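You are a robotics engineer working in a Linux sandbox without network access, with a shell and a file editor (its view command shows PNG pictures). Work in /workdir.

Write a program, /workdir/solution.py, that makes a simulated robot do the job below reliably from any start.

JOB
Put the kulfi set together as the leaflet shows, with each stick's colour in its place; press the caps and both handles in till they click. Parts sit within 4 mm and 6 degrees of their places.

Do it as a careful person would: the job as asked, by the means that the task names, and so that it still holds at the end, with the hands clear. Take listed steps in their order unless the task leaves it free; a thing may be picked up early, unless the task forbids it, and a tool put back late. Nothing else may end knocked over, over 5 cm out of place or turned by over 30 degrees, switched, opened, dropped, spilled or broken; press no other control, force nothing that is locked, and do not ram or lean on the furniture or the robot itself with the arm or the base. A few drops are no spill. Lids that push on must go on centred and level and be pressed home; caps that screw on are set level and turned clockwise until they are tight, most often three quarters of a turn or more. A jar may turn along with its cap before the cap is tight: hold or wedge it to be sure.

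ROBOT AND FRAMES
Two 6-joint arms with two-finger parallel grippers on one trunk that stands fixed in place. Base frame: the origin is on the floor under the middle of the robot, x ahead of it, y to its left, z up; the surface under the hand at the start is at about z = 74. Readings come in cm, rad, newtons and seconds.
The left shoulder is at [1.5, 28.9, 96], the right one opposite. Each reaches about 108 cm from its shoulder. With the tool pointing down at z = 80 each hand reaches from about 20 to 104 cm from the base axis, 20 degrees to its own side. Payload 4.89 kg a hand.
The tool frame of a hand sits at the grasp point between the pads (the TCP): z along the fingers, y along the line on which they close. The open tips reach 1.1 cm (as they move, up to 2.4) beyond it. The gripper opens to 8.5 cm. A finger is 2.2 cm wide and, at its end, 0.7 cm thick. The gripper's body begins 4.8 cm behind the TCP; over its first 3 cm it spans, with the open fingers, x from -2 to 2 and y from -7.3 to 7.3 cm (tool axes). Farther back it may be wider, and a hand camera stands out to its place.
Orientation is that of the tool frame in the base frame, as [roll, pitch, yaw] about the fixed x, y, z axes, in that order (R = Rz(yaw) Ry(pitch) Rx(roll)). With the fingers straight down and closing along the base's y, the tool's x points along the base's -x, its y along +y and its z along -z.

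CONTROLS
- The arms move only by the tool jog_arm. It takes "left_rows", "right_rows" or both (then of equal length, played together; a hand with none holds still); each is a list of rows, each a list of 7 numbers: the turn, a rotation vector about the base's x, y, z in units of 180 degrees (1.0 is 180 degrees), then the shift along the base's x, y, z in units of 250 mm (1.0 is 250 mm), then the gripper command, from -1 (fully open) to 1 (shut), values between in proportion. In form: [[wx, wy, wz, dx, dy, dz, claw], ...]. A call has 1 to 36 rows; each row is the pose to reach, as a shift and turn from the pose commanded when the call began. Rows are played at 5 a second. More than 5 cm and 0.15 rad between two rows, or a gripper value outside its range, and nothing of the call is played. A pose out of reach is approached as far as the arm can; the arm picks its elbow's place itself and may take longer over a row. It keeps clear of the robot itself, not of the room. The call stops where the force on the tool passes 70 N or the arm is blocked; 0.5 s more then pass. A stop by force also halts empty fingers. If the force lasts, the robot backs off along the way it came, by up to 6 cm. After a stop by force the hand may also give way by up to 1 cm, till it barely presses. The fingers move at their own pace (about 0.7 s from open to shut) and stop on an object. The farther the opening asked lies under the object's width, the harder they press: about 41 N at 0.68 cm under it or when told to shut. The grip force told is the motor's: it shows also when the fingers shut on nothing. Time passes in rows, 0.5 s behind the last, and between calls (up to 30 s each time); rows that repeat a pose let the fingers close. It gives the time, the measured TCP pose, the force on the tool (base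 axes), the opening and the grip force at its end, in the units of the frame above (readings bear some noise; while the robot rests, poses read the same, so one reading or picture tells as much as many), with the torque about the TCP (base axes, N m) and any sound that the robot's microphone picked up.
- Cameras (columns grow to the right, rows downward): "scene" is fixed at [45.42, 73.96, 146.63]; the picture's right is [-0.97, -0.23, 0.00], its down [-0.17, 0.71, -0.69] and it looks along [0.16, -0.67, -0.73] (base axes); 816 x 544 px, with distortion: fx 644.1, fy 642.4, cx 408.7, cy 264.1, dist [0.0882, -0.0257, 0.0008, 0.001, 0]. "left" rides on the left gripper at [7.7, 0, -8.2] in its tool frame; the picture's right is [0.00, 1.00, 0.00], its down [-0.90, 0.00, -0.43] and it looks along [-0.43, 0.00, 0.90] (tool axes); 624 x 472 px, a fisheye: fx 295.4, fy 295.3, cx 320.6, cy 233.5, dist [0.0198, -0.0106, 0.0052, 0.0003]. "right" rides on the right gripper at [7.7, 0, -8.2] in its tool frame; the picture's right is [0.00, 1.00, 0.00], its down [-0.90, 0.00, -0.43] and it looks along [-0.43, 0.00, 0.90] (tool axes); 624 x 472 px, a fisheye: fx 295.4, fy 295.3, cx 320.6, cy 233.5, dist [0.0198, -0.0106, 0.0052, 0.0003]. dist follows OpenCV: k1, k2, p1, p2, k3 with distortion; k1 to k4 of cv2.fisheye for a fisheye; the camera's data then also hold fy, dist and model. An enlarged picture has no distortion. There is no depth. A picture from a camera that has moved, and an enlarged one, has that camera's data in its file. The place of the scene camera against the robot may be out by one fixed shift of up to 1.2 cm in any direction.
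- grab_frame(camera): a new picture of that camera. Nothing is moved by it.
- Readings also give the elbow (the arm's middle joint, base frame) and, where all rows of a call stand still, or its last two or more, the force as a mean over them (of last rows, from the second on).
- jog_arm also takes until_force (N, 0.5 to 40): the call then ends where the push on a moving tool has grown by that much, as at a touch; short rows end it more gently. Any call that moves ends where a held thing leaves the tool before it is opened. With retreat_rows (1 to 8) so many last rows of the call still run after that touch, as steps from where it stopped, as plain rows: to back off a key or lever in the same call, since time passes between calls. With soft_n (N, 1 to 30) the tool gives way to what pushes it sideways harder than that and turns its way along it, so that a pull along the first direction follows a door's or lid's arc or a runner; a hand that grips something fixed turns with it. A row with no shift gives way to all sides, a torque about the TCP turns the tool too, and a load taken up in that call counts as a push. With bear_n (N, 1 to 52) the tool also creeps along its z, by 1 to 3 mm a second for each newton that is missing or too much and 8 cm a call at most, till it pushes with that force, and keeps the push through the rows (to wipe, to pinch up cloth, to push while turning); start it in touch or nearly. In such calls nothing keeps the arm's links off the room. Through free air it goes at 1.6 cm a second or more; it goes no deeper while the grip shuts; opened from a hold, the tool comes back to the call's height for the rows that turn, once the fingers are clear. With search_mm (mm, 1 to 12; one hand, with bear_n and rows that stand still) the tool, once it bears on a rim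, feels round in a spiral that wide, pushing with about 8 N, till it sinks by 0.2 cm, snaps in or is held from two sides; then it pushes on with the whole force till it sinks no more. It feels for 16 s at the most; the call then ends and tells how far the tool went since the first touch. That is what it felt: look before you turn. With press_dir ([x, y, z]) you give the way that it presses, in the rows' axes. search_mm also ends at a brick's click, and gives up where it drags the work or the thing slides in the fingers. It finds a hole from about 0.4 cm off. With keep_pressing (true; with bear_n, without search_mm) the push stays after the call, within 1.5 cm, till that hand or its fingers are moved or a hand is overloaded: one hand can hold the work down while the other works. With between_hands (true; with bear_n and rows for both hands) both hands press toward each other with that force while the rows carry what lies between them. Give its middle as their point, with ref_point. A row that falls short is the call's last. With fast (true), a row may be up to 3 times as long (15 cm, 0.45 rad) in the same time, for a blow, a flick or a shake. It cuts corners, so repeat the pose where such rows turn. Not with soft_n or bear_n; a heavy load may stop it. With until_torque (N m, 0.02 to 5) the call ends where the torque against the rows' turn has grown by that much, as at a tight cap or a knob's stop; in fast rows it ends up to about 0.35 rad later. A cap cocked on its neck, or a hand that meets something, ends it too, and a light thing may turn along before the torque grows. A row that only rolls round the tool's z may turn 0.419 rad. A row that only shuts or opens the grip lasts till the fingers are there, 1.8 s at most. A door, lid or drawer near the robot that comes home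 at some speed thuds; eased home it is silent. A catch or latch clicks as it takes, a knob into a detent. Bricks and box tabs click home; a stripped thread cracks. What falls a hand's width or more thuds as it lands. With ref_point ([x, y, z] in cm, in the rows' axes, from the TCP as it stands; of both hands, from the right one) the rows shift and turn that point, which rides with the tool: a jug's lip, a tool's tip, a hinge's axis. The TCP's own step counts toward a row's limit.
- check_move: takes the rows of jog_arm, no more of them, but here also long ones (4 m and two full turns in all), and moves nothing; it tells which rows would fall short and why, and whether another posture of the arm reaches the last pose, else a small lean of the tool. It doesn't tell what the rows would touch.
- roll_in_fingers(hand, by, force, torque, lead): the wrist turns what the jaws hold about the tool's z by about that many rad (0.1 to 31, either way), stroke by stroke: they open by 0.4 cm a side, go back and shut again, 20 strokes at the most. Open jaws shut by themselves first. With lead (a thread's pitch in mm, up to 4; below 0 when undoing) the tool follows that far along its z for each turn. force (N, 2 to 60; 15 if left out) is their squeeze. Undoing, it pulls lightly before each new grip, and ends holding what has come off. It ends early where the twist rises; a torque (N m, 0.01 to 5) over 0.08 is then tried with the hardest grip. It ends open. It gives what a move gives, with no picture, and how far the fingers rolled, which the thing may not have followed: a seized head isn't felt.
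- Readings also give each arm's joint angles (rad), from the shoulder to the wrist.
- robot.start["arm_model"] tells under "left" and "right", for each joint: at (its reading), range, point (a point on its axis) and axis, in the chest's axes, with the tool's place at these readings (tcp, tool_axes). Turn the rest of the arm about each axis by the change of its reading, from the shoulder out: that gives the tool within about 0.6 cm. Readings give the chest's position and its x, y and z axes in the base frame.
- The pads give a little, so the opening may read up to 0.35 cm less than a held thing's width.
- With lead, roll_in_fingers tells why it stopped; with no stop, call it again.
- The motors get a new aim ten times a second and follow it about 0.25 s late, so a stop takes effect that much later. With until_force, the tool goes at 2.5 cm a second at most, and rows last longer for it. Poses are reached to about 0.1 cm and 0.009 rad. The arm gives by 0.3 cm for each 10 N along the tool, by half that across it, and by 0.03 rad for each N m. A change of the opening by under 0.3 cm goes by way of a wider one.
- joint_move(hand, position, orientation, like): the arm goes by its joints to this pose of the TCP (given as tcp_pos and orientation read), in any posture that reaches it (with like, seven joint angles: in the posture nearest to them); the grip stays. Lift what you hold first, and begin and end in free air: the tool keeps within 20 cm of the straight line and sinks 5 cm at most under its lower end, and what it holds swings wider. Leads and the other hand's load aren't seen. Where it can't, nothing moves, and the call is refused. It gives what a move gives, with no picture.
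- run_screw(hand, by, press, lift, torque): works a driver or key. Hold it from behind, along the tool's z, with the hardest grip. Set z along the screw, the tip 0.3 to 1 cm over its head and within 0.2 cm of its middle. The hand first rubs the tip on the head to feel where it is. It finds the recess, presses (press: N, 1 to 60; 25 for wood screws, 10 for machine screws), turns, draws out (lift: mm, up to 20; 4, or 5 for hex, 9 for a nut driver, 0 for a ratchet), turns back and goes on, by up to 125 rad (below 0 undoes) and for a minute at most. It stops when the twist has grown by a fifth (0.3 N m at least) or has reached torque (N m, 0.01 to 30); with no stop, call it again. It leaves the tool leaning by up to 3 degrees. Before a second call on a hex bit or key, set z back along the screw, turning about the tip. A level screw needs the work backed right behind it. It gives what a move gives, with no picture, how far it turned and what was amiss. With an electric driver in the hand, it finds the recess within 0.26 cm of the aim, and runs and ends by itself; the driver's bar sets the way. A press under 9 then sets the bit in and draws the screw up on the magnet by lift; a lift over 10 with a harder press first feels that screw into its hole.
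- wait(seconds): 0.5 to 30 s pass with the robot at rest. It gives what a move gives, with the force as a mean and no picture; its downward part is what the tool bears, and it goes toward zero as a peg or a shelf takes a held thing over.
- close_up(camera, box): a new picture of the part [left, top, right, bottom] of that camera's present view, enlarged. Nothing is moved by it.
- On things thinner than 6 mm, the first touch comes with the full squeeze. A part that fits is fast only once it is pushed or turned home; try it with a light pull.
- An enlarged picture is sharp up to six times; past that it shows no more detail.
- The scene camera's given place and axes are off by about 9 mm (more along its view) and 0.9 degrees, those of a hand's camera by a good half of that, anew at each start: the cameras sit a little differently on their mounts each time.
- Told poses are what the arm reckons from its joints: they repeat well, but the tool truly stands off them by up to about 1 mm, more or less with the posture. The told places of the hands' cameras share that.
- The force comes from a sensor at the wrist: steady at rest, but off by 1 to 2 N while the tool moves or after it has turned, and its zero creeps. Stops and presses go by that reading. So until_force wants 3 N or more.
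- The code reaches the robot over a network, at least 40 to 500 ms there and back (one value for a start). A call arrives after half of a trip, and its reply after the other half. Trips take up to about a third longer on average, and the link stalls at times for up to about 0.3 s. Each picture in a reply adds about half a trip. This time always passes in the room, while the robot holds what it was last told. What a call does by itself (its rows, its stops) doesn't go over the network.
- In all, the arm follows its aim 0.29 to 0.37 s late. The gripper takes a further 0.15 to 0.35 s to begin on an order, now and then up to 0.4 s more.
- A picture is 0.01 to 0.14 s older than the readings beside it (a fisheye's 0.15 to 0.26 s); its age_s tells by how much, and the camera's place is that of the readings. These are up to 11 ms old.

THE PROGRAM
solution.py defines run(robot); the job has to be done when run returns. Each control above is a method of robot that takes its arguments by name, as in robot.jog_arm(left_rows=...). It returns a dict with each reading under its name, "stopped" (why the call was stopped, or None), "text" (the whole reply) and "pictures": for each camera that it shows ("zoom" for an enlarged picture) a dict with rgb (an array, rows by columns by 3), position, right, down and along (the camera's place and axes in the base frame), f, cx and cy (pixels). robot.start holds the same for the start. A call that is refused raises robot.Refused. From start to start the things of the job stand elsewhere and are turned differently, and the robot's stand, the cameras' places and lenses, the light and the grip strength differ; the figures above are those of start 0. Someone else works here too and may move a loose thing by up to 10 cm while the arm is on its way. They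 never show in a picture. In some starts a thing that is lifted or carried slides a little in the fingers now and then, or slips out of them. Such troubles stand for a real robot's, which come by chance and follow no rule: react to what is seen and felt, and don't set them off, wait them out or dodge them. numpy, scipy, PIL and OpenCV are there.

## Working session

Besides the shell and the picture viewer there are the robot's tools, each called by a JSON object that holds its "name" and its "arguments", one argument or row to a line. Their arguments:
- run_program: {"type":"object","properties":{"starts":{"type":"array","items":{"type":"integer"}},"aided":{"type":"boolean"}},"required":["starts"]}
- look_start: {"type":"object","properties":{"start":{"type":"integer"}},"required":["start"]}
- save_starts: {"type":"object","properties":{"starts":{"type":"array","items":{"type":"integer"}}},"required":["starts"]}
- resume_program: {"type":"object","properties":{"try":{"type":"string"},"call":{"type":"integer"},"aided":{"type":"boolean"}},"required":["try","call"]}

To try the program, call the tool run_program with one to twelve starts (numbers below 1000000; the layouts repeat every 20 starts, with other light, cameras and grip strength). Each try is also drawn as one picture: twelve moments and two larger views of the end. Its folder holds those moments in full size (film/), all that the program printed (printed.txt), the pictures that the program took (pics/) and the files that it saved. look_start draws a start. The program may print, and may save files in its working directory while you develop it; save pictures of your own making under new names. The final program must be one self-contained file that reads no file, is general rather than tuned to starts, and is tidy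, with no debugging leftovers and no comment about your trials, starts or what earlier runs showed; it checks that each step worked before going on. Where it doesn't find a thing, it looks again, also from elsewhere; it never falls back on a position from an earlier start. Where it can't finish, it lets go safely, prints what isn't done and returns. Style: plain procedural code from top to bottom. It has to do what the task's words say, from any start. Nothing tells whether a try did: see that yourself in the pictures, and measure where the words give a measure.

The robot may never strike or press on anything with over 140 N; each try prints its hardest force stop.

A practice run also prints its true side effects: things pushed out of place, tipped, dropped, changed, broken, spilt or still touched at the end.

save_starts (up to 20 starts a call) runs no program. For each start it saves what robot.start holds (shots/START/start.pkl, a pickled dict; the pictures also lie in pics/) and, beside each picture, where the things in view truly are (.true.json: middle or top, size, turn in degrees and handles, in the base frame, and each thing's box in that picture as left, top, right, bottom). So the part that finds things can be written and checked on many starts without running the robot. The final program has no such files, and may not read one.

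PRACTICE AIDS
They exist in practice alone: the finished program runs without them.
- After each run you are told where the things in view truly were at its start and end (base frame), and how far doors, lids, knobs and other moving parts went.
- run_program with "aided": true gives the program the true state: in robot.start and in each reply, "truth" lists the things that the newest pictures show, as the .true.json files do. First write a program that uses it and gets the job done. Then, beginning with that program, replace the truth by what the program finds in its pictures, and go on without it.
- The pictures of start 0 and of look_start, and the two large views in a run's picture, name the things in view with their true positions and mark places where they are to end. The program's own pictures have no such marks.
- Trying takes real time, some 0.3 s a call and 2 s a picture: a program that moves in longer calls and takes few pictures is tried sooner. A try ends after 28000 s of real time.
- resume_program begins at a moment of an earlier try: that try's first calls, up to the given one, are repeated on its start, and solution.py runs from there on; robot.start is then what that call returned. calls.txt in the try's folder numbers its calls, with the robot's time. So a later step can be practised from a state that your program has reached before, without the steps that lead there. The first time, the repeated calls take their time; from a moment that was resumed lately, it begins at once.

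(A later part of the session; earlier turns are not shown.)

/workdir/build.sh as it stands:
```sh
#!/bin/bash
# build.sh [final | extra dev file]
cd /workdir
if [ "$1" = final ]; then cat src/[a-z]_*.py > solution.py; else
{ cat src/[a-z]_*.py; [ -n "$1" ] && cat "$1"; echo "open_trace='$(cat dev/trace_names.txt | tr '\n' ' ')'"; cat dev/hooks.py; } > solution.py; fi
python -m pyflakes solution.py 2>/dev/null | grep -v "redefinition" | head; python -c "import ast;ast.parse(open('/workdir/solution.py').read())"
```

```bash
cd /workdir && ./build.sh final && sed -n 1,420p solution.py
```

```text
"""Puts the kulfi set together: moulds, caps, sticks and handles, in the leaflet's order.

Lengths are in cm and angles in rad. A pose is a pair (position, 3x3 matrix of axes).
"""
from contextlib import suppress

import cv2
import numpy as np
from scipy.ndimage import map_coordinates, maximum_filter
from scipy.spatial.transform import Rotation

X, Y, UP = np.eye(3)
DOWN = np.diag([-1.0, 1.0, -1.0])
OTHER = {"left": "right", "right": "left"}
SIDE = {"left": 1.0, "right": -1.0}
FULL_OPENING = 8.5

# The stand in its own frame: x along it, the label on its -y side, z from the table up.
HOLES = np.array([(x, y, 0.0) for y in (3.8, -3.8) for x in (-6.4, 0.0, 6.4)])
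HOLE_RADIUS = 1.8
PLATE_HALF = (9.57, 6.77)
BASE_HALF = (12.2, 7.2)
PLATE_Z = 5.58
SEAT_Z = 0.8
SOCKET_X, SOCKET_Y, SOCKET_Z, SOCKET_RADIUS = 11.0, 4.0, 3.8, 0.7

TRAY_FLOOR, TRAY_RIM, TRAY_HALF = 0.4, 2.0, (15.7, 15.25)

# The parts, each in its own frame: upright as in the finished set, with its lowest point at the origin.
LAYERS = ("mould", "cap", "stick")
COLOURS = ("red", "yellow", "green")
MOULD_LENGTH, MOULD_TIP_RADIUS, MOULD_MOUTH_RADIUS, MOULD_RIM_RADIUS = 9.2, 1.05, 1.95, 2.05
CAP_RADIUS, CAP_INNER_RADIUS, CAP_FACE, CAP_HEIGHT, CAP_BOSS_RADIUS = 2.45, 2.1, 1.2, 2.0, 0.75
STICK_LENGTH, STICK_SHAFT, STICK_COLLAR = 10.6, 7.0, 7.22
HANDLE_HEIGHT, HANDLE_GRIP_RADIUS, WIRE_RADIUS = 11.5, 0.7, 0.245
RIM_Z = SEAT_Z + MOULD_LENGTH
CAP_Z = 9.2
BOSS_Z = CAP_Z + CAP_HEIGHT

# Their bodies as rods (from, to, radius, radius) and their sharp edges as rings (centre, axis, radius).
RODS = {
    "mould": [(0 * UP, 8.5 * UP, MOULD_TIP_RADIUS, MOULD_RIM_RADIUS),
              (8.5 * UP, MOULD_LENGTH * UP, MOULD_RIM_RADIUS, MOULD_RIM_RADIUS)],
    "cap": [(0 * UP, CAP_FACE * UP, CAP_RADIUS, CAP_RADIUS), (CAP_FACE * UP, 1.8 * UP, CAP_BOSS_RADIUS, CAP_BOSS_RADIUS)],
    "stick": [(0.3 * UP, STICK_SHAFT * UP, 0.24, 0.24), (STICK_SHAFT * UP, STICK_COLLAR * UP, 1.1, 1.1),
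              (STICK_COLLAR * UP, 9.9 * UP, 0.6, 0.67), (9.9 * UP, STICK_LENGTH * UP, 0.67, 0.5)],
    "handle": [(HANDLE_HEIGHT * UP - 2.4 * X, HANDLE_HEIGHT * UP + 2.4 * X, HANDLE_GRIP_RADIUS, HANDLE_GRIP_RADIUS),
               *[(side * x0 * X + z0 * UP, side * x1 * X + z1 * UP, radius0, radius1) for side in (-1, 1)
                 for x0, z0, x1, z1, radius0, radius1 in (
                     (2.4, HANDLE_HEIGHT, 2.6, HANDLE_HEIGHT, HANDLE_GRIP_RADIUS, 0.5),
                     (2.6, HANDLE_HEIGHT, 3.3, 11.4, WIRE_RADIUS, WIRE_RADIUS),
                     (3.3, 11.4, 3.85, 10.9, WIRE_RADIUS, WIRE_RADIUS),
                     (3.85, 10.9, SOCKET_Y, 10.3, WIRE_RADIUS, WIRE_RADIUS),
                     (SOCKET_Y, 10.3, SOCKET_Y, 0.08, WIRE_RADIUS, WIRE_RADIUS))]],
}
RINGS = {
    "mould": [(0 * UP, UP, MOULD_TIP_RADIUS), (MOULD_LENGTH * UP, UP, MOULD_MOUTH_RADIUS)],
    "cap": [(0 * UP, UP, CAP_RADIUS), (CAP_FACE * UP, UP, CAP_RADIUS), (CAP_HEIGHT * UP, UP, CAP_BOSS_RADIUS),
            (1.8 * UP, UP, 0.28), (0 * UP, UP, CAP_INNER_RADIUS)],
    "stick": [(0 * UP, UP, 0.185), (STICK_SHAFT * UP, UP, 1.1), (STICK_COLLAR * UP, UP, 1.1), (STICK_LENGTH * UP, UP, 0.5)],
    "handle": [ring for side in (-X, X) for ring in (
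        (HANDLE_HEIGHT * UP + 2.4 * side, X, HANDLE_GRIP_RADIUS), (HANDLE_HEIGHT * UP + 2.6 * side, X, 0.5),
        (SOCKET_Y * side, UP, 0.17))],
}

# The height of each part's middle on it, and the ways it may come to rest: its axis' slope and its middle's height.
MIDDLE = {"mould": 4.6, "cap": 1.0, "stick": 5.3, "handle": 7.0}
RESTS = {"mould": ((0.12, 1.6), (np.pi / 2, 4.6), (-np.pi / 2, 4.6)), "cap": ((np.pi / 2, 1.0), (-np.pi / 2, 1.0)),
         "stick": ((0.0, 1.1),), "handle": ((0.04, 0.6),)}

# The leaflet in the frame of its colour plan: the dots' spacing, and the sheet's left, right, lower and upper edge.
PLAN_SCALE = 0.565
LEAFLET_EDGES = (-33.2, 8.4, -6.3, 23.9)

S = {}


# ---------------------------------------------------------------- geometry

def rot(vector):
    return cv2.Rodrigues(np.asarray(vector, float))[0]


def rotvec(matrix):
    return Rotation.from_matrix(matrix).as_rotvec()


def unit(vector):
    vector = np.asarray(vector, float)
    return vector / np.maximum(np.linalg.norm(vector, axis=-1, keepdims=True), 1e-9)


def wrap(angle, period=2 * np.pi):
    return (angle + period / 2) % period - period / 2


def heading(angle):
    return np.array([np.cos(angle), np.sin(angle), 0.0])


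def bearing(vector):
    return float(np.arctan2(vector[1], vector[0]))


def gap(a, b):
    """Distance between two points as seen from above."""
    return float(np.hypot(a[0] - b[0], a[1] - b[1]))


def at_height(point, z):
    return np.array([point[0], point[1], z], float)


def swing(a, b):
    """Rotation vector of the shortest turn from direction a to direction b."""
    axis = np.cross(a, b)
    return unit(axis) * np.arctan2(np.linalg.norm(axis), np.dot(a, b))


def frame(z, x):
    z = unit(z)
    x = unit(x - z * np.dot(x, z))
    return np.column_stack([x, np.cross(z, x), z])


def compose(outer, inner):
    return outer[0] + outer[1] @ inner[0], outer[1] @ inner[1]


def inverse(where):
    return -where[1].T @ where[0], where[1].T


def down(yaw=0.0, lean=0.0, roll=0.0):
    """Tool axes with the fingers down. At yaw 0 the camera is on the robot's side; lean points them away from it."""
    return rot(UP * yaw) @ rot(X * roll) @ rot(-Y * lean) @ DOWN


def swing_and_yaw(axes):
    tilt = swing(-UP, axes[:, 2])
    return tilt, bearing(-(rot(-tilt) @ axes)[:, 0])


# ---------------------------------------------------------------- arms

def pose(hand):
    reply = S["reply"]
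    return (np.array(reply[hand + "_tcp_pos"], float),
            Rotation.from_euler("xyz", reply[hand + "_orientation"]).as_matrix())


def opening(hand):
    return S["reply"][hand + "_opening"]


def finger_reach(width):
    """How far the fingertips stand beyond the TCP at this opening."""
    return float(np.interp(width, [0.0, 3.0, 5.0, 6.5, 8.5], [2.42, 2.36, 2.12, 1.8, 1.1]))


def claw(hand):
    return float(np.clip(1 - 2 * S["width"][hand] / FULL_OPENING, -1, 1))


def listen(reply):
    """Counts the parts that are latched: one snaps as it takes and pops as it comes loose."""
    heard = str(reply.get("heard"))
    S["latched"] += heard.count("snap") + heard.count("click") - heard.count("pop")
    return reply


def holding(hand):
    return S["load"][hand] is not None


def jog(**arguments):
    """Plays rows. If a part slips out of the fingers, the place is noted and the step is broken off."""
    S["reply"] = listen(S["robot"].jog_arm(**arguments))
    for hand, load in S["load"].items():
        if load is not None and opening(hand) < load["width"] - min(0.7, load["width"] / 2):
            S["load"][hand], S["lost"] = None, pose(hand)[0]
            raise RuntimeError("a part slipped out of the fingers")
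    return S["reply"]


def path(start, waypoints, step, turn):
    """Poses along straight lines. Yaw is blended apart from tilt, so the wrist never rolls through its stop."""
    poses = []
    for goal in waypoints:
        (tilt0, yaw0), (tilt1, yaw1) = swing_and_yaw(start[1]), swing_and_yaw(goal[1])
        angle = np.hypot(np.linalg.norm(tilt1 - tilt0), yaw1 - yaw0) if tilt0 @ tilt0 + tilt1 @ tilt1 < 0.01 \
            else np.linalg.norm(tilt1 - tilt0) + abs(yaw1 - yaw0)
        count = max(1, int(np.ceil(max(np.linalg.norm(goal[0] - start[0]) / step, angle / turn))))
        for s in np.arange(1, count + 1) / count:
            poses.append((start[0] + (goal[0] - start[0]) * s,
                          rot(tilt0 + (tilt1 - tilt0) * s) @ down(yaw0 + (yaw1 - yaw0) * s)))
        start = goal
    return poses


def rows_from(hand, start, poses):
    return [[*map(float, rotvec(axes @ start[1].T) / np.pi), *map(float, (place - start[0]) / 25), claw(hand)]
            for place, axes in poses]


def move(ways, step=4.5, turn=0.14, **options):
    """Moves the hands together through their waypoints; returns why the move was stopped, or None."""
    starts = {hand: pose(hand) for hand in ways}
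    paths = {hand: path(starts[hand], ways[hand], step, turn) for hand in ways}
    count = max(map(len, paths.values())) + (0 if options else 1)
    for poses in paths.values():
        poses += [poses[-1]] * (count - len(poses))
    first = 0
    while first < count:
        last = first + 1
        while last < min(count, first + 36) and all(
                np.linalg.norm(rotvec(paths[hand][last][1] @ starts[hand][1].T)) < 2.8 for hand in ways):
            last += 1
        rows = {hand + "_rows": rows_from(hand, starts[hand], paths[hand][first:last]) for hand in ways}
        stopped = jog(**rows, **options)["stopped"]
        if stopped and not options:
            raise RuntimeError(stopped)
        if stopped:
            return stopped
        starts = {hand: paths[hand][last - 1] for hand in ways}
        first = last
    for hand, (place, axes) in starts.items():
        if np.linalg.norm(place - pose(hand)[0]) > 3.0 or np.linalg.norm(rotvec(axes.T @ pose(hand)[1])) > 0.25:
            raise RuntimeError(f"the {hand} arm fell short of its goal")
    return None


def go(hand, *waypoints, **options):
    return move({hand: waypoints}, **options)


def grip(hand, width):
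    S["width"][hand] = width
    jog(**{hand + "_rows": [[0.0] * 6 + [claw(hand)]] * 2})


def shoulder(hand):
    return np.array(S["robot"].start["arm_model"][hand]["point"][0]) + S["reply"]["chest position"]


def spare_reach(hand, goal):
    """How much reach the arm has to spare at this tool pose; below 0 also where it would fold too far, its wrist
    would near its roll stop or its dead point, or the forearm would stand out over the table's right edge."""
    model = S["robot"].start["arm_model"][hand]
    point, axis = np.array(model["point"]), np.array(model["axis"])
    links = np.diff(point[[1, 3, 4]], axis=0)
    length = np.linalg.norm(links - np.outer(links @ axis[1], axis[1]), axis=1).sum()
    offset, wrist = (point[5] - point[0]) @ axis[1], abs((point[6] - point[5]) @ axis[5])
    centre = goal[0] - goal[1][:, 2] * abs((model["tcp"] - point[5]) @ axis[6]) - shoulder(hand)
    distance = max(np.hypot(centre[0], centre[1]), 20)
    pan = bearing(centre) - np.arcsin(offset / distance)
    normal = heading(pan + np.pi / 2)
    joint = centre - offset * normal - wrist * unit(np.cross(goal[1][:, 2], normal))
    if distance < 27 or abs(swing_and_yaw(goal[1])[1] - pan) > 2.85 or abs(goal[1][:, 2] @ normal) > 0.9:
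        return -1.0
    return min(length - 0.8 - np.linalg.norm(joint), joint[1] + shoulder(hand)[1] - S["edge"] - 7.0)


def in_reach(hand, goal):
    return spare_reach(hand, goal) > 0


def shifted(where, shift):
    return where[0] + shift, where[1]


def backed(tool, distance):
    return shifted(tool, -distance * tool[1][:, 2])


# ---------------------------------------------------------------- cameras

def camera_axes(picture):
    return np.column_stack([picture["right"], picture["down"], picture["along"]])


def mounted(picture, mount):
    """The picture with its camera's pose corrected by a shift and a turn in the camera's own axes."""
    place, axes = picture["told"]
    return {**picture, "eye": place + axes @ mount[:3], "axes": axes @ rot(mount[3:])}


def adopt(picture, hand):
    told = np.array(picture["position"], float), Rotation.from_matrix(camera_axes(picture)).as_matrix()
    tone = np.sqrt(picture["rgb"].astype(np.float32) + 8) * 16
    return mounted({**picture, "told": told, "hand": hand, "tone": cv2.GaussianBlur(tone, (0, 0), 0.8),
                    "tools": {side: pose(side) for side in OTHER}, "widths": {side: opening(side) for side in OTHER}},
                   S["mount"][hand])


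def riding_with(hand, picture):
    """The picture with all its poses given in the frame of this hand's tool."""
    base = inverse(picture["tools"][hand])
    eye, axes = compose(base, (picture["eye"], picture["axes"]))
    return {**picture, "eye": eye, "axes": axes, "tools": {side: compose(base, picture["tools"][side]) for side in OTHER}}


def project(picture, points):
    local = (np.atleast_2d(points) - picture["eye"]) @ picture["axes"]
    if picture.get("model") == "fisheye":
        radius = np.maximum(np.hypot(local[:, 0], local[:, 1]), 1e-9)
        angle = np.arctan2(radius, local[:, 2])
        scale = angle * np.polyval([*picture["dist"][::-1], 1.0], angle ** 2) / radius
    else:
        scale = 1 / np.maximum(local[:, 2], 1e-3)
    return local[:, :2] * scale[:, None] * [picture["f"], picture.get("fy", picture["f"])] \
        + [picture["cx"], picture["cy"]]


def rays(picture, pixels):
    flat = (np.atleast_2d(pixels) - [picture["cx"], picture["cy"]]) / [picture["f"], picture.get("fy", picture["f"])]
    if picture.get("model") != "fisheye":
        return unit(np.column_stack([flat, np.ones(len(flat))])) @ picture["axes"].T
    angle = radius = np.linalg.norm(flat, axis=1)
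    for _ in range(6):
        angle = radius / np.polyval([*picture["dist"][::-1], 1.0], angle ** 2)
    return np.column_stack([unit(flat) * np.sin(angle)[:, None], np.cos(angle)]) @ picture["axes"].T


def camera_at(hand, tool):
    """The hand's wide camera as it stands with the tool at this pose."""
    place, axes = S["camera"][hand]
    told = tool[0] + tool[1] @ place, tool[1] @ axes
    return mounted({**S["lens"][hand], "told": told}, S["mount"][hand])


def wide_view(hand):
    return adopt(listen(S["robot"].grab_frame(camera=hand))["pictures"][hand], hand)


def close_view(hand, centre, radius):
    """An enlarged picture of the ball with this centre and radius."""
    camera = camera_at(hand, pose(hand))
    height, width = camera["rgb"].shape[:2]
    half = camera["f"] * np.arctan2(radius, np.linalg.norm(centre - camera["eye"]))
    half = np.clip(half, 40, height * 0.4)
    u, v = np.clip(project(camera, centre)[0], half + 1, [width - half - 1, height - half - 1])
    box = [int(u - half), int(v - half), int(u + half), int(v + half)]
    return adopt(listen(S["robot"].close_up(camera=hand, box=box))["pictures"]["zoom"], hand)


def viewpoint(hand, target, distance, axes):
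    """The tool pose from which the hand's camera faces the target."""
    place, camera = S["camera"][hand]
    return target - axes @ (camera[:, 2] * distance + place), axes


def in_box(origin, points, low, high):
    """Which lines of sight from origin to the points pass through the box."""
    way = points - origin
    way = np.where(np.abs(way) < 1e-9, 1e-9, way)
    a, b = (np.array(low) - origin) / way, (np.array(high) - origin) / way
    enter, leave = np.minimum(a, b).max(axis=1), np.maximum(a, b).min(axis=1)
    return (enter < leave) & (enter < 1) & (leave > 0)


def visible(picture, points, margin=0.12):
    """Which points lie in the picture and are not hidden by a gripper."""
    height, width = picture["rgb"].shape[:2]
    pixels = project(picture, points)
    seen = np.all((pixels > 4) & (pixels < [width - 5, height - 5]), axis=1)
    seen &= unit(points - picture["eye"]) @ picture["axes"][:, 2] > 0.42
    for hand, (place, axes) in picture["tools"].items():
        if np.linalg.norm(place - picture["eye"]) > 38:
            continue
        eye, local = (picture["eye"] - place) @ axes, (points - place) @ axes
        inner, tip = picture["widths"][hand] / 2, finger_reach(picture["widths"][hand])
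        for low, high in (((-1.1, inner, tip - 4.0), (1.1, inner + 1.4, tip)),
                          ((-1.9, inner - 0.1, -9.0), (1.9, inner + 3.6, tip - 3.6)),
                          ((-2.0, 0.0, -9.0), (2.0, 7.5, -4.7))):
            for mirror in ([1, 1, 1], [1, -1, 1]):
                seen &= ~in_box(eye * mirror, local * mirror, np.array(low) - margin, np.array(high) + margin)
    return seen


def sample(image, pixels):
    shape = pixels.shape[:-1]
    flat = pixels.reshape(-1, 2)
    return np.stack([map_coordinates(image[..., k], flat.T[::-1], order=1, mode="nearest", output=np.float32)
                     for k in range(image.shape[2])], axis=-1).reshape(*shape, -1)


def hsv(rgb):
    """Hue in degrees from -60 to 300, saturation and value from 0 to 1."""
    rgb = np.asarray(rgb, np.float32)
    out = cv2.cvtColor(rgb.reshape(1, -1, 3) / 255, cv2.COLOR_RGB2HSV).reshape(rgb.shape)
    return (out[..., 0] + 60) % 360 - 60, out[..., 1], out[..., 2]


def coloured(rgb, name):
    hue, saturation, value = hsv(rgb)
    low, high, vivid = {"red": (-25, 9, 0.42), "orange": (12, 30, 0.58), "yellow": (38, 68, 0.5),
                        "green": (85, 165, 0.3), "blue": (200, 250, 0.42)}[name]
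    return (hue > low) & (hue < high) & (saturation > vivid) & (value > 0.08)


def colour_at(picture, points):
    return sample(picture["rgb"], project(picture, points))


# ---------------------------------------------------------------- outlines and their fit
# An outline is an array of rows (point, tangent) in 3D.

def circle(centre, radius, count=32, axis=UP):
    axes = frame(axis, X if abs(axis[0]) < 0.8 else Y)
    angles = (np.arange(count) + 0.5) * 2 * np.pi / count
    cos, sin = np.cos(angles)[:, None], np.sin(angles)[:, None]
    return np.hstack([centre + radius * (cos * axes[:, 0] + sin * axes[:, 1]), cos * axes[:, 1] - sin * axes[:, 0]])


def segment(a, b, count=12):
    s = ((np.arange(count) + 0.5) / count)[:, None]
    return np.hstack([a + (b - a) * s, np.tile(unit(b - a), (count, 1))])
```

```bash
cd /workdir && sed -n 421,1000p solution.py
```

```text
def rectangle(half, z, spacing=0.7):
    corners = [np.array([i * half[0], j * half[1], z]) for i, j in ((1, 1), (-1, 1), (-1, -1), (1, -1), (1, 1))]
    return np.vstack([segment(a, b, int(np.linalg.norm(b - a) / spacing)) for a, b in zip(corners, corners[1:])])


def flanks(eye, a, b, radius_a, radius_b, count=10):
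    """The two lines along which a rod or cone from a to b stands out against its background."""
    axis = unit(b - a)
    toward = eye - a - axis * np.dot(eye - a, axis)
    radius_at_eye = radius_a + (radius_b - radius_a) * np.dot(eye - a, axis) / np.linalg.norm(b - a)
    cos = np.clip(radius_at_eye / max(np.linalg.norm(toward), 1e-9), -1, 1)
    toward = unit(toward)
    sides = [cos * toward + sign * np.sqrt(1 - cos ** 2) * np.cross(axis, toward) for sign in (1, -1)]
    return np.vstack([segment(a + side * radius_a, b + side * radius_b, count) for side in sides])


def placed(outline, origin, axes):
    return np.hstack([outline[:, :3] @ axes.T + origin, outline[:, 3:] @ axes.T])


def behind_rod(eye, points, a, b, radius_a, radius_b):
    """Which points the rod or cone from a to b hides from the eye."""
    length, axis = np.linalg.norm(b - a), unit(b - a)
    way, distance = unit(points - eye), np.linalg.norm(points - eye, axis=1)
    height, climb = np.dot(eye - a, axis), way @ axis
    climb = np.where(np.abs(climb) < 1e-6, 1e-6, climb)
    enter, leave = np.sort([-height / climb, (length - height) / climb], axis=0)
    enter, leave = np.maximum(enter, 0), np.minimum(leave, distance - 0.1)
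    offset, drift = eye - a - axis * height, way - np.outer(climb, axis)
    depth = np.clip(-(drift @ offset) / np.maximum((drift ** 2).sum(axis=1), 1e-9), enter, np.maximum(enter, leave))
    radius = radius_a + (radius_b - radius_a) * (height + depth * climb) / length
    return (enter < leave) & (np.linalg.norm(offset + drift * depth[:, None], axis=1) < radius)


def nearest_edges(picture, outline, reach):
    """For each outline point: the clearest edge within reach (cm) across it, its normal and how clear it is."""
    pixels = project(picture, outline[:, :3])
    along = unit(project(picture, outline[:, :3] + 0.01 * outline[:, 3:]) - pixels)
    across = along[:, ::-1] * [1, -1]
    scale = picture["f"] / np.median(np.linalg.norm(outline[:, :3] - picture["eye"], axis=1))
    span = max(1.5, reach * scale)
    steps = np.arange(-np.ceil(span) - 1, np.ceil(span) + 1.1, 0.5)
    line = pixels[:, None] + steps[None, :, None] * across[:, None]
    before, middle, after = (sample(picture["tone"], line + k * along[:, None]) for k in (-1.5, 0.0, 1.5))
    profile = (before + middle + after) / 3
    strength = np.linalg.norm(profile[:, 2:] - profile[:, :-2], axis=2)
    slant = np.linalg.norm(after - before, axis=2)[:, 1:-1] / 3
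    steps = steps[1:-1]
    peak = (strength[:, 1:-1] >= strength[:, :-2]) & (strength[:, 1:-1] >= strength[:, 2:])
    merit = peak * (np.sqrt(strength) * np.exp(-0.5 * (steps / span) ** 2) * (strength > 2 * slant))[:, 1:-1]
    row, best = np.arange(len(pixels)), merit.argmax(axis=1) + 1
    a, b, c = strength[row, best - 1], strength[row, best], strength[row, best + 1]
    offset = steps[best] + 0.25 * np.clip((a - c) / (a - 2 * b + c - 1e-6), -2, 2)
    clear = np.clip((b - 1.5) / 3, 0, 1) * (merit.max(axis=1) > 0)
    return pixels + offset[:, None] * across, across, clear, scale


def fit(scene, start, reaches, spread):
    """Fits parameters so that outlines fall on edges in pictures.

    scene(x) gives a list of (picture, outline) and scene(x, True) says which of their points can be seen.
    spread is how far each parameter is expected to lie from its start.
    Returns the parameters and, for each picture, the share of the points in sight that lie on an edge.
    """
    start, spread = np.array(start, float), np.array(spread, float)
    x = start.copy()
    free = np.flatnonzero(spread > 0)
    for reach in reaches:
        masks = scene(x, True)
        if min(mask.sum() for mask in masks) < 6:
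            return x, [0.0] * len(masks)
        found = [nearest_edges(picture, outline[mask], reach) for (picture, outline), mask in zip(scene(x), masks)]

        def misses(values):
            return [((project(picture, outline[mask, :3]) - edge) * normal).sum(axis=1) / scale
                    for (picture, outline), mask, (edge, normal, _, scale) in zip(scene(values), masks, found)]

        clear = np.concatenate([item[2] for item in found])
        miss = np.concatenate(misses(x))
        slope = np.column_stack([(np.concatenate(misses(x + 1e-3 * spread[k] * np.eye(len(x))[k])) - miss) / 1e-3
                                 for k in free])
        change = np.zeros(len(free))
        for width in np.maximum(reach * np.array([0.8, 0.5, 0.3, 0.2, 0.2]), 0.015):
            weight = clear / (1 + ((miss + slope @ change) / width) ** 2) / (3 * width) ** 2
            change = np.linalg.solve(slope.T @ (slope * weight[:, None]) + np.eye(len(free)),
                                     -slope.T @ (miss * weight) - (x - start)[free] / spread[free])
        x[free] += change * spread[free]
    return x, [float(np.mean(item[2] * (np.abs(miss) < max(0.05, 1.0 / item[3]))))
               for item, miss in zip(found, misses(x))]


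def fit_one(picture, outline_of, start, reaches, spread, hidden=None):
    """fit() for one picture; hidden(x, points) tells which points other things cover."""
    def scene(x, masks=False):
        outline = outline_of(x)
        if not masks:
            return [(picture, outline)]
        seen = visible(picture, outline[:, :3])
        return [seen if hidden is None else seen & ~hidden(x, outline[:, :3])]

    x, shares = fit(scene, start, reaches, spread)
    return x, shares[0]


def plan_view(picture, centre, half, pitch):
    """The picture redrawn on the level square round centre: its points, their pixels and which are in sight."""
    steps = np.arange(-round(half / pitch), round(half / pitch) + 1) * pitch
    points = centre + steps[None, :, None] * X + steps[:, None, None] * Y
    flat = points.reshape(-1, 3)
    pixels = project(picture, flat).reshape(len(steps), len(steps), 2).astype(np.float32)
    count = len(steps[::3])
    seen = visible(picture, points[::3, ::3].reshape(-1, 3), 0.25).reshape(count, count)
    return points, pixels, seen.repeat(3, axis=0).repeat(3, axis=1)[:len(steps), :len(steps)]


def edge_field(picture, centre, half, pitch):
    """Edge directions on a level square, as complex numbers of doubled angle and of size up to 1."""
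    _, pixels, seen = plan_view(picture, centre, half, pitch)
    blur = 0.4 * pitch * picture["f"] / np.linalg.norm(centre - picture["eye"])
    tone = cv2.GaussianBlur(picture["tone"], (0, 0), blur) if blur > 0.6 else picture["tone"]
    image = cv2.GaussianBlur(cv2.remap(tone, pixels, None, cv2.INTER_LINEAR), (0, 0), 0.7)
    slope = cv2.Sobel(image, cv2.CV_32F, 1, 0) / 8 + 1j * cv2.Sobel(image, cv2.CV_32F, 0, 1) / 8
    return seen * (slope ** 2).sum(axis=2) / ((np.abs(slope) ** 2).sum(axis=2) + 12)


def match(picture, outline, centre, half, pitch, yaws=(0.0,)):
    """Slides and turns an outline made of level curves over the square round centre.

    Returns the best agreement with the picture's edges at each place, the yaw that gives it and the places.
    """
    size = np.linalg.norm(outline[:, :2], axis=1).max() + 2 * pitch
    levels = np.round(outline[:, 2], 2)
    count, pad = round(half / pitch), round(size / pitch)
    side = cv2.getOptimalDFTSize(2 * (count + pad) + 1)
    spectra = {z: np.fft.fft2(edge_field(picture, centre + UP * z, (count + pad) * pitch, pitch), (side, side))
               for z in np.unique(levels)}
    best, best_yaw = np.full((2 * count + 1,) * 2, -1.0), np.zeros((2 * count + 1,) * 2)
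    for yaw in yaws:
        turned = placed(outline, np.zeros(3), rot(UP * yaw))
        column, row = (np.round(turned[:, :2] / pitch).astype(int) + pad).T
        total = 0
        for z, spectrum in spectra.items():
            template, here = np.zeros((side, side), np.complex64), levels == z
            np.add.at(template, (row[here], column[here]), -(turned[here, 3] + 1j * turned[here, 4]) ** 2)
            total = total + spectrum * np.conj(np.fft.fft2(template))
        score = np.fft.ifft2(total).real[:2 * count + 1, :2 * count + 1] / len(outline)
        best_yaw[score > best] = yaw
        best = np.maximum(best, score)
    steps = np.arange(-count, count + 1) * pitch
    return best, best_yaw, centre + steps[None, :, None] * X + steps[:, None, None] * Y


def peaks(score, least, apart, most=12):
    """Indices of the highest local maxima, best first."""
    rows, columns = np.nonzero((score == maximum_filter(score, 2 * int(apart) + 1)) & (score > least))
    return sorted(zip(rows, columns), key=lambda index: -score[index])[:most]


# ---------------------------------------------------------------- parts in pictures

def hidden_by_part(eye, points, kind, where, margin):
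    eye, points = (eye - where[0]) @ where[1], (points - where[0]) @ where[1]
    return np.any([behind_rod(eye, points, a, b, radius_a + margin, radius_b + margin)
                   for a, b, radius_a, radius_b in RODS[kind]], axis=0)


def part_outline(kind, where, eye):
    eye = (eye - where[0]) @ where[1]
    curves = [circle(centre, radius, int(24 + 12 * radius), axis) for centre, axis, radius in RINGS[kind]]
    curves += [flanks(eye, a, b, radius_a, radius_b, int(2.5 * np.linalg.norm(b - a)))
               for a, b, radius_a, radius_b in RODS[kind] if np.linalg.norm(b - a) > 1]
    return placed(np.vstack(curves), *where)


def turned(where, turn, pivot):
    """The pose turned about its own axes through the point at height pivot."""
    return compose(where, (UP * pivot - rot(turn) @ UP * pivot, rot(turn)))


def in_sight(picture, points, kind, where, above):
    """Which points on a part are to be seen; what lies lower than above is taken to be hidden."""
    return visible(picture, points) & (points[:, 2] > above) & ~hidden_by_part(picture["eye"], points, kind, where, -0.015)


def fit_part(pictures, kind, where, shift, turn, reaches, above=-np.inf, pivot=0.0):
    """A part's pose refined in the pictures, and the share of its outline that agrees.

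    shift and turn say how far it may be off along and about its own axes, turning at height pivot.
    """
    def posed(x):
        return turned(shifted(where, where[1] @ x[:3]), x[3:], pivot)

    def scene(x, masks=False):
        views = [(picture, part_outline(kind, posed(x), picture["eye"])) for picture in pictures]
        return [in_sight(picture, outline[:, :3], kind, posed(x), above) for picture, outline in views] if masks else views

    x, shares = fit(scene, np.zeros(6), reaches, [*shift, *turn])
    return posed(x), float(np.mean(shares))


def search_part(pictures, kind, poses, shifts, most, above=-np.inf):
    """Tries a part's outline in each pose with each shift; returns the best few results that differ."""
    scores = np.zeros((len(poses), len(shifts)))
    for picture in pictures:
        small = cv2.GaussianBlur(picture["tone"], (0, 0), 1.2)[::2, ::2]
        slope = cv2.Sobel(small, cv2.CV_32F, 1, 0) / 8 + 1j * cv2.Sobel(small, cv2.CV_32F, 0, 1) / 8
        field = (slope ** 2).sum(axis=2) / ((np.abs(slope) ** 2).sum(axis=2) + 12)
        for row, where in zip(scores, poses):
            outline = part_outline(kind, where, picture["eye"])
            outline = outline[in_sight(picture, outline[:, :3], kind, where, above)]
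            if len(outline) > 10:
                along = unit(project(picture, outline[:, :3] + 0.01 * outline[:, 3:]) - project(picture, outline[:, :3]))
                pixels = project(picture, (outline[:, :3] + shifts[:, None]).reshape(-1, 3))
                u, v = np.clip(np.round(pixels / 2).astype(int), 0, np.array(field.shape[::-1]) - 1).T
                row -= (field[v, u].reshape(len(shifts), -1) * (along @ [1, -1j]) ** 2).real.mean(axis=1)
    best = []
    for k in np.argsort(-scores, axis=None)[:300]:
        where = shifted(poses[k // len(shifts)], shifts[k % len(shifts)])
        if len(best) < most and all(np.linalg.norm(where[0] - old[0]) + 6 * np.linalg.norm(where[1] - old[1]) > 0.6
                                    for old in best):
            best.append(where)
    return best


def grid(way_a, steps_a, way_b, steps_b):
    return np.array([way_a * a + way_b * b for a in steps_a for b in steps_b])


def patch(picture, where, z, radii):
    """The colours on level rings round a part's axis."""
    points = placed(np.vstack([circle(UP * z, radius, 16) for radius in radii]), *where)[:, :3]
    seen = visible(picture, points)
    return colour_at(picture, points[seen] if seen.any() else points)


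def stick_colour(picture, where):
    colours = np.vstack([patch(picture, where, z, (0.1, 0.35)) for z in (8.5, 9.3, 10.0, STICK_LENGTH)])
    shares = [coloured(colours, name).mean() for name in COLOURS]
    return COLOURS[int(np.argmax(shares))] if max(shares) > 0.55 else None


def looks_like_cap(picture, where):
    """A pale disc with a dark bore in its middle, and without the inner rim that its underside has."""
    _, saturation, value = hsv(patch(picture, where, CAP_FACE, (1.5, 2.0)))
    bore = hsv(patch(picture, where, 1.8, (0.0, 0.12)))[2].min()
    rim = placed(circle(UP * CAP_FACE, CAP_INNER_RADIUS), *where)
    edges, _, clear, scale = nearest_edges(picture, rim, 0.15)
    hollow = np.mean(clear * (np.linalg.norm(edges - project(picture, rim[:, :3]), axis=1) < 0.15 * scale))
    return np.quantile(saturation, 0.75) < 0.3 and np.median(value) > 0.22 and bore < 0.82 * np.median(value) \
        and np.quantile(value, 0.15) > 0.55 * np.median(value) and hollow < 0.45


def looks_like_mould_end(picture, where):
    """A grey disc with nothing else that is grey round it."""
    inside, around = (hsv(patch(picture, where, 0.0, radii))[1] for radii in ((0.0, 0.4, 0.8), (1.7, 2.6)))
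    return np.quantile(inside, 0.85) < 0.33 and np.mean(around > 0.33) > 0.45


# ---------------------------------------------------------------- the stand
# S["stand"] is (x, y, yaw); S["seated"] lists the places that are filled, each as (kind, index of the hole or end).

def stand_frame(stand=None):
    x, y, yaw = S["stand"] if stand is None else stand
    return np.array([x, y, S["table"]]), rot(UP * yaw)


def on_stand(point, z=0.0, stand=None):
    origin, axes = stand_frame(stand)
    return origin + (np.asarray(point, float) + UP * z) @ axes.T


def on_stand_area(points, margin=0.0):
    origin, axes = stand_frame()
    return np.all(np.abs((points - origin) @ axes)[..., :2] < np.array(BASE_HALF) + margin, axis=-1)


def stand_outline():
    parts = [rectangle(PLATE_HALF, PLATE_Z)]
    for index, hole in enumerate(HOLES):
        layers = (("mould", index) in S["seated"]) + (("cap", index) in S["seated"])
        z, radius = ((PLATE_Z, HOLE_RADIUS), (RIM_Z, MOULD_MOUTH_RADIUS), (CAP_Z + CAP_FACE, CAP_RADIUS))[layers]
< truncated lines 282-308 >
...re, stand, reaches, loose=0.0):
    """The stand's pose refined in one picture, with its height and the share of its outline that agrees."""
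    outline = stand_outline()

    def outline_of(x):
        origin, axes = stand_frame(x[:3])
        return placed(outline, origin + UP * x[3], axes)

    def hidden(x, points):
        return hidden_by_set(picture["eye"], points, x[:3]) | hidden_by_load(picture, points)

    x, share = fit_one(picture, outline_of, [*stand, 0.0], reaches, [1.0, 1.0, 0.1, loose], hidden)
    return x[:3], x[3], share


def search_stand(picture, centre, half, yaws, loose=0.0):
    """The best place for the stand within the square round centre, as fit_stand() gives it."""
    score, yaw, places = match(picture, stand_outline(), at_height(centre, S["table"]), half, 0.3, yaws)
    fits = [fit_stand(picture, [*places[index][:2], yaw[index]], (0.5, 0.3, 0.2, 0.1), loose)
            for index in peaks(score, 0.6 * score.max(), 8, 3)]
    return max(fits, key=lambda item: item[2], default=(np.zeros(3), 0.0, 0.0))


def fit_mount(pictures, hand, stand):
    """How the camera sits on the hand, from pictures of the stand taken from several sides.

    Returns the camera's correction, the stand's pose, its rise over the assumed table and each picture's agreement.
    """
    outline = stand_outline()
    marks = outline[::9, :3]
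    spread = np.array([1.0] * 3 + [0.02] * 3 + [3.0, 3.0, 0.2, 1.0])
    targets = []
    for picture in pictures:
        seen, rise, _ = search_stand(picture, stand, 3.0, stand[2] + np.arange(-2, 3) * 0.03, 2.0)
        targets.append(project(picture, on_stand(marks, rise, seen)).ravel())

    def misses(x):
        return np.concatenate([project(mounted(picture, x[:6]), on_stand(marks, x[9], x[6:9])).ravel() - target
                               for picture, target in zip(pictures, targets)])

    start = np.array([*S["mount"][hand], *stand, 0.0])
    x = start.copy()
    for _ in range(4):
        miss = misses(x)
        slope = np.column_stack([(misses(x + 1e-3 * row) - miss) / 1e-3 for row in np.diag(spread)]) / 5
        x -= spread * np.linalg.solve(slope.T @ slope + np.eye(10), slope.T @ miss / 5 + (x - start) / spread)

    def scene(x, masks=False):
        origin, axes = stand_frame(x[6:9])
        views = [(mounted(picture, x[:6]), placed(outline, origin + UP * x[9], axes)) for picture in pictures]
        return [visible(picture, curve[:, :3]) for picture, curve in views] if masks else views

    x, shares = fit(scene, x, (0.25, 0.15, 0.1, 0.1), spread)
    return x[:6], x[6:9], x[9], shares


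def label_votes(picture):
    """Evidence from one picture that the label is on the stand's -y side (above 0) or on its +y side (below 0)."""
    origin, axes = stand_frame()
    eye = (picture["eye"] - origin) @ axes
    side = np.sign(eye[1])
    if abs(eye[1]) < BASE_HALF[1] + 0.12 * eye[2]:
        return 0.0
    patch = on_stand([(x, side * (BASE_HALF[1] - 0.1), z) for x in np.linspace(-2.6, 2.6, 27)
                      for z in np.linspace(0.6, 2.2, 9)])
    if visible(picture, patch).mean() < 0.7:
        return 0.0
    blue = coloured(colour_at(picture, patch), "blue").mean()
    return -side * float(np.interp(blue, [0.0, 0.04, 0.12], [-1.0, 0.0, 2.0]))


# ---------------------------------------------------------------- finding things
# A thing is a dict of its kind, its pose (where), how well it was seen (share) and, for a stick, its colour.

def in_tray(point, tray):
    return np.all(np.abs((point[:2] - tray[:2]) @ rot(UP * tray[2])[:2, :2]) < TRAY_HALF)


def floor_at(point):
    return S["table"] + TRAY_FLOOR * any(in_tray(point, tray) for tray in S["trays"].values())


def find_tray(pictures, centre, half):
    """The tray's place and yaw; None if there is no tray within the square round centre."""
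    outline = rectangle(np.array(TRAY_HALF) - 0.1, TRAY_RIM - 0.1, 1.0)

    def scene(x, masks=False):
        curve = placed(outline, at_height(x, S["table"]), rot(UP * x[2]))
        return [visible(picture, curve[:, :3]) if masks else (picture, curve) for picture in pictures]

    score, yaw, places = match(pictures[0], outline, at_height(centre, S["table"]), half, 0.4, np.arange(-0.6, 0.61, 0.03))
    fits = [fit(scene, [*places[index][:2], yaw[index]], (1.0, 0.6, 0.4, 0.3, 0.2), [1.0, 1.0, 0.05])
            for index in peaks(score, max(0.25, 0.6 * score.max()), 2, 5)]
    return max(fits, key=lambda item: sum(item[1]), default=(None,))[0]


def find_edge(picture, tray):
    """The y of the table's right edge: the strongest change of colour on a line that runs ahead beyond the tray."""
    ys = np.arange(tray[1] - TRAY_HALF[1] - 6, tray[1] - TRAY_HALF[1] - 32, -0.25)
    points = at_height(X * tray[0], S["table"]) + grid(Y, ys, X, np.arange(-10.0, 13.0))
    colours = sample(picture["tone"], project(picture, points)).reshape(len(ys), -1, 3)
    colours /= colours.mean(axis=2, keepdims=True)
    seen = visible(picture, points, 0.5).reshape(len(ys), -1)
    change = np.median(np.linalg.norm(colours[4:] - colours[:-4], axis=2) * (seen[4:] & seen[:-4]), axis=1)
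    return ys[2 + np.argmax(change > 0.7 * change.max())]


def ring_places(picture, rings, centre, half, pitch, least, most):
    outline = np.vstack([circle(UP * z, radius, 32) for z, radius in rings])
    score, _, places = match(picture, outline, at_height(centre, S["table"] + TRAY_FLOOR), half, pitch)
    return [at_height(places[index], floor_at(places[index])) for index in peaks(score, least, 1.5 / pitch, most)]


def find_moulds(picture, centre, half):
    """Moulds that stand on their rims."""
    found = []
    for place in ring_places(picture, [(MOULD_LENGTH, MOULD_TIP_RADIUS)], centre, half, 0.15, 0.5, 20):
        where = place + UP * MOULD_LENGTH, DOWN
        if looks_like_mould_end(picture, where):
            where, share = fit_part([picture], "mould", where, (0.3, 0.3, 0), (0, 0, 0), (0.2, 0.1))
            found.append({"kind": "mould", "where": where, "share": share})
    return [thing for thing in found if thing["share"] > 0.33]


def find_caps(picture, centre, half):
    """Caps that lie the right way up."""
    found = []
    for place in ring_places(picture, [(CAP_FACE, CAP_RADIUS)], centre, half, 0.25, 0.35, 20):
        where, share = fit_part([picture], "cap", (place, np.eye(3)), (0.4, 0.4, 0), (0, 0, 0), (0.3, 0.2, 0.1))
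        if share > 0.35 and looks_like_cap(picture, where):
            found.append({"kind": "cap", "where": where, "share": share})
    return found


def find_sticks(picture, centre, half):
    """Sticks that stand in their holders."""
    found = []
    for place in ring_places(picture, [(STICK_COLLAR, 1.1), (STICK_LENGTH, 0.5)], centre, half, 0.12, 0.35, 20):
        if stick_colour(picture, (place, np.eye(3))):
            where, share = fit_part([picture], "stick", (place, np.eye(3)), (0.3, 0.3, 0), (0.02, 0.02, 0), (0.2, 0.1),
                                    above=place[2] + 6.5, pivot=9.0)
            found.append({"kind": "stick", "where": where, "share": share, "colour": stick_colour(picture, where)})
    return [thing for thing in found if thing["share"] > 0.5 and thing["colour"]]


def blobs(picture, names, centre, half, pitch=0.15):
    """The patches of these colours on the level square round centre, each as an array of points."""
    points, pixels, seen = plan_view(picture, centre, half, pitch)
    image = cv2.remap(picture["rgb"], pixels, None, cv2.INTER_LINEAR)
    mask = seen & np.any([coloured(image, name) for name in names], axis=0)
    mask = cv2.morphologyEx(mask.astype(np.uint8), cv2.MORPH_CLOSE, np.ones((3, 3), np.uint8))
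    count, labels, sizes, _ = cv2.connectedComponentsWithStats(mask)
    return [points[labels == k] for k in range(1, count) if sizes[k, cv2.CC_STAT_AREA] * pitch ** 2 > 1.5]


def long_axis(points):
    """The middle, direction, length and width of a patch."""
    way = unit([*np.linalg.eigh(np.cov(points[:, :2].T))[1][:, 1], 0.0])
    along, across = points @ way, points @ np.cross(UP, way)
    return points.mean(axis=0), way, np.ptp(along), np.ptp(across)


def find_handles(picture, centre, half):
    """Handles that stand in their holders."""
    found = []
    for blob in blobs(picture, ["blue"], at_height(centre, S["table"] + TRAY_FLOOR + HANDLE_HEIGHT), half):
        middle, way, length, width = long_axis(blob)
        if 4.0 < length < 7.0 and 1.0 < width < 2.8:
            where = middle - UP * HANDLE_HEIGHT, frame(UP, way)
            where, share = fit_part([picture], "handle", where, (0.4, 0.3, 0), (0, 0, 0.05), (0.3, 0.15, 0.1),
                                    above=middle[2] - 1.0, pivot=HANDLE_HEIGHT)
            found.append({"kind": "handle", "where": where, "share": share})
    return [thing for thing in found if thing["share"] > 0.5]


def middle_of(thing):
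    return thing["where"][0] + thing["where"][1][:, 2] * MIDDLE[thing["kind"]]


def has_colour(kind, colour, rgb):
    name = "blue" if kind == "handle" else colour
    return coloured(rgb, name) if name else hsv(rgb)[1] < (0.3 if kind == "cap" else 0.45)


def fit_stray(pictures, thing, reaches):
    """A fallen part with its pose refined in the pictures; its share is 0 if its colour is wrong."""
    kind = thing["kind"]
    where, share = fit_part(pictures, kind, thing["where"], (0.4, 0.4, 0.4), (0.1, 0.1, 0.1 * (kind == "handle")), reaches,
                            pivot=MIDDLE[kind])
    rods = RODS[kind] if kind == "stick" else RODS[kind][:1]
    core = circle(UP * 0.6, 1.4, 16) if kind == "cap" else np.vstack([segment(a, b) for a, b, _, _ in rods])
    colours = np.vstack([colour_at(picture, placed(core, *where)[:, :3]) for picture in pictures])
    return {**thing, "where": where, "share": share * (has_colour(kind, thing["colour"], colours).mean() > 0.45)}


def find_strays(pictures, kind, colour, centre, half):
    """What may be fallen parts that rest on about the level of centre, also propped up on something.

    One picture gives a part's direction and line of sight, both together its height and its tilt.
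    """
    found, above, steps = [], UP * 60 + Y * 0.1, np.arange(-0.36, 0.37, 0.09)
    for slope, height in RESTS[kind]:
        axes = frame(X * np.cos(slope) + UP * np.sin(slope), Y)
        rest = UP * height - axes[:, 2] * MIDDLE[kind], axes
        outline = part_outline(kind, rest, above)
        outline = outline[~hidden_by_part(above, outline[:, :3], kind, rest, -0.015) & (np.abs(outline[:, 5]) < 0.6)]
        outline[:, 2] = np.round(outline[:, 2] / 0.7) * 0.7
        tilts = {"cap": grid(X, steps[::2], Y, steps[::2]), "handle": grid(X, steps[2:-2], UP, steps[::2])}.get(
            kind, np.outer(steps if abs(slope) < 1 else [0.0], X))
        ahead = {"mould": 0.0, "cap": 1.4, "stick": 3.7, "handle": 4.5}[kind]
        for picture in pictures:
            score, yaw, places = match(picture, outline, centre, half, 0.2, np.arange(0, 2 * np.pi, 0.07 if abs(slope) < 1 else 7))
            spots = (places + UP * height + ahead * np.stack([np.cos(yaw), np.sin(yaw), 0 * yaw], axis=2)).reshape(-1, 3)
            level = on_stand_area(spots, -1.0) == (centre[2] > S["table"] + 3) if abs(slope) < 1 else True
            score *= (has_colour(kind, colour, colour_at(picture, spots)) & level).reshape(score.shape)
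            for index in peaks(score, 0.2, 5, 8):
                where = compose((places[index], rot(UP * yaw[index])), rest)
                shifts = grid(unit(picture["eye"] - places[index]), np.arange(-1.2, 3.1, 0.3), where[1][:, 2], (-0.3, 0.0, 0.3))
                where = search_part(pictures, kind, [turned(where, tilt, MIDDLE[kind]) for tilt in tilts], shifts, 1)[0]
                found.append(fit_stray(pictures, {"kind": kind, "where": where, "colour": colour}, (0.4, 0.3, 0.2, 0.1)))
    return [thing for thing in found if thing["share"] > 0.25]


def plan_dots(picture):
    """Round spots of the sticks' colours that lie in a pale ring: a list of (pixel, radius, colour)."""
    dots = []
    ring = circle(np.zeros(3), 1.0, 16)[:, :2]
    for name in COLOURS:
        mask = coloured(cv2.GaussianBlur(picture["rgb"], (0, 0), 0.7), name).astype(np.uint8)
        for contour in cv2.findContours(mask, cv2.RETR_EXTERNAL, cv2.CHAIN_APPROX_NONE)[0]:
            pixel, radius = cv2.minEnclosingCircle(contour)
            if 2 < radius < 60 and cv2.contourArea(cv2.convexHull(contour)) > 1.4 * radius ** 2:
                _, saturation, value = hsv(sample(picture["rgb"], pixel + ring * (1.45 * radius + 1)))
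                if np.quantile(saturation, 0.85) < 0.35 and np.quantile(value, 0.3) > 0.25:
                    dots.append((np.array(pixel), radius, name))
    return dots


def plan_pose(picture, pixels):
    """The pose of the colour plan whose six dots lie at these pixels, and by how much they miss it."""
    way = rays(picture, pixels)
    view = frame(way.mean(axis=0), picture["axes"][:, 0])
    flat = way @ view
    flat = flat[:, :2] / flat[:, 2:]
    _, turns, shifts, _ = cv2.solvePnPGeneric(HOLES * PLAN_SCALE, flat, np.eye(3), None, flags=cv2.SOLVEPNP_IPPE)
    poses = [(picture["eye"] + view @ shift.ravel(), view @ rot(turn.ravel())) for turn, shift in zip(turns, shifts)]
    where = min(poses, key=lambda item: abs(item[1][2, 0]) + max(0, -item[1][2, 2]) + max(0, item[1][0, 2]))
    dots = where[0] + HOLES * PLAN_SCALE @ where[1].T
    return where, np.linalg.norm(np.cross(dots - picture["eye"], way), axis=1).max()


def find_plan(picture):
    """Reads the leaflet's view from above: the colour for each hole, and the pose of that drawing."""
    dots = plan_dots(picture)
    pixels = np.array([dot[0] for dot in dots])
    readings = []
    for a, (middle, radius, _) in enumerate(dots):
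        near = [k for k, dot in enumerate(dots) if k != a and 2.5 < np.linalg.norm(dot[0] - middle) / radius < 12]
        for b, c in ((b, c) for b in near for c in near if b != c):
            right, back = pixels[b] - middle, pixels[c] - middle
            if right[0] * back[1] - right[1] * back[0] > -0.5 * np.linalg.norm(right) * np.linalg.norm(back):
                continue
            grid = middle + np.outer(np.sign(HOLES[:, 0]), right) + np.outer(HOLES[:, 1] > 0, back)
            misses = np.linalg.norm(grid[:, None] - pixels, axis=2)
            chosen = misses.argmin(axis=1)
            if misses.min(axis=1).max() > 0.2 * np.linalg.norm(right) or len(set(chosen)) < 6:
                continue
            where, miss = plan_pose(picture, pixels[chosen])
            bar = np.array([(x, y, 0.0) for x in np.linspace(-2, 2, 9) for y in np.linspace(-8.4, -6.2, 23)])
            label = coloured(colour_at(picture, where[0] + bar * PLAN_SCALE @ where[1].T), "blue").mean()
            if miss < 0.25:
                readings.append((label + 0.01 * where[1][2, 1], [dots[k][2] for k in chosen], where))
    return max(readings, key=lambda item: item[0])[1:] if readings else None
```

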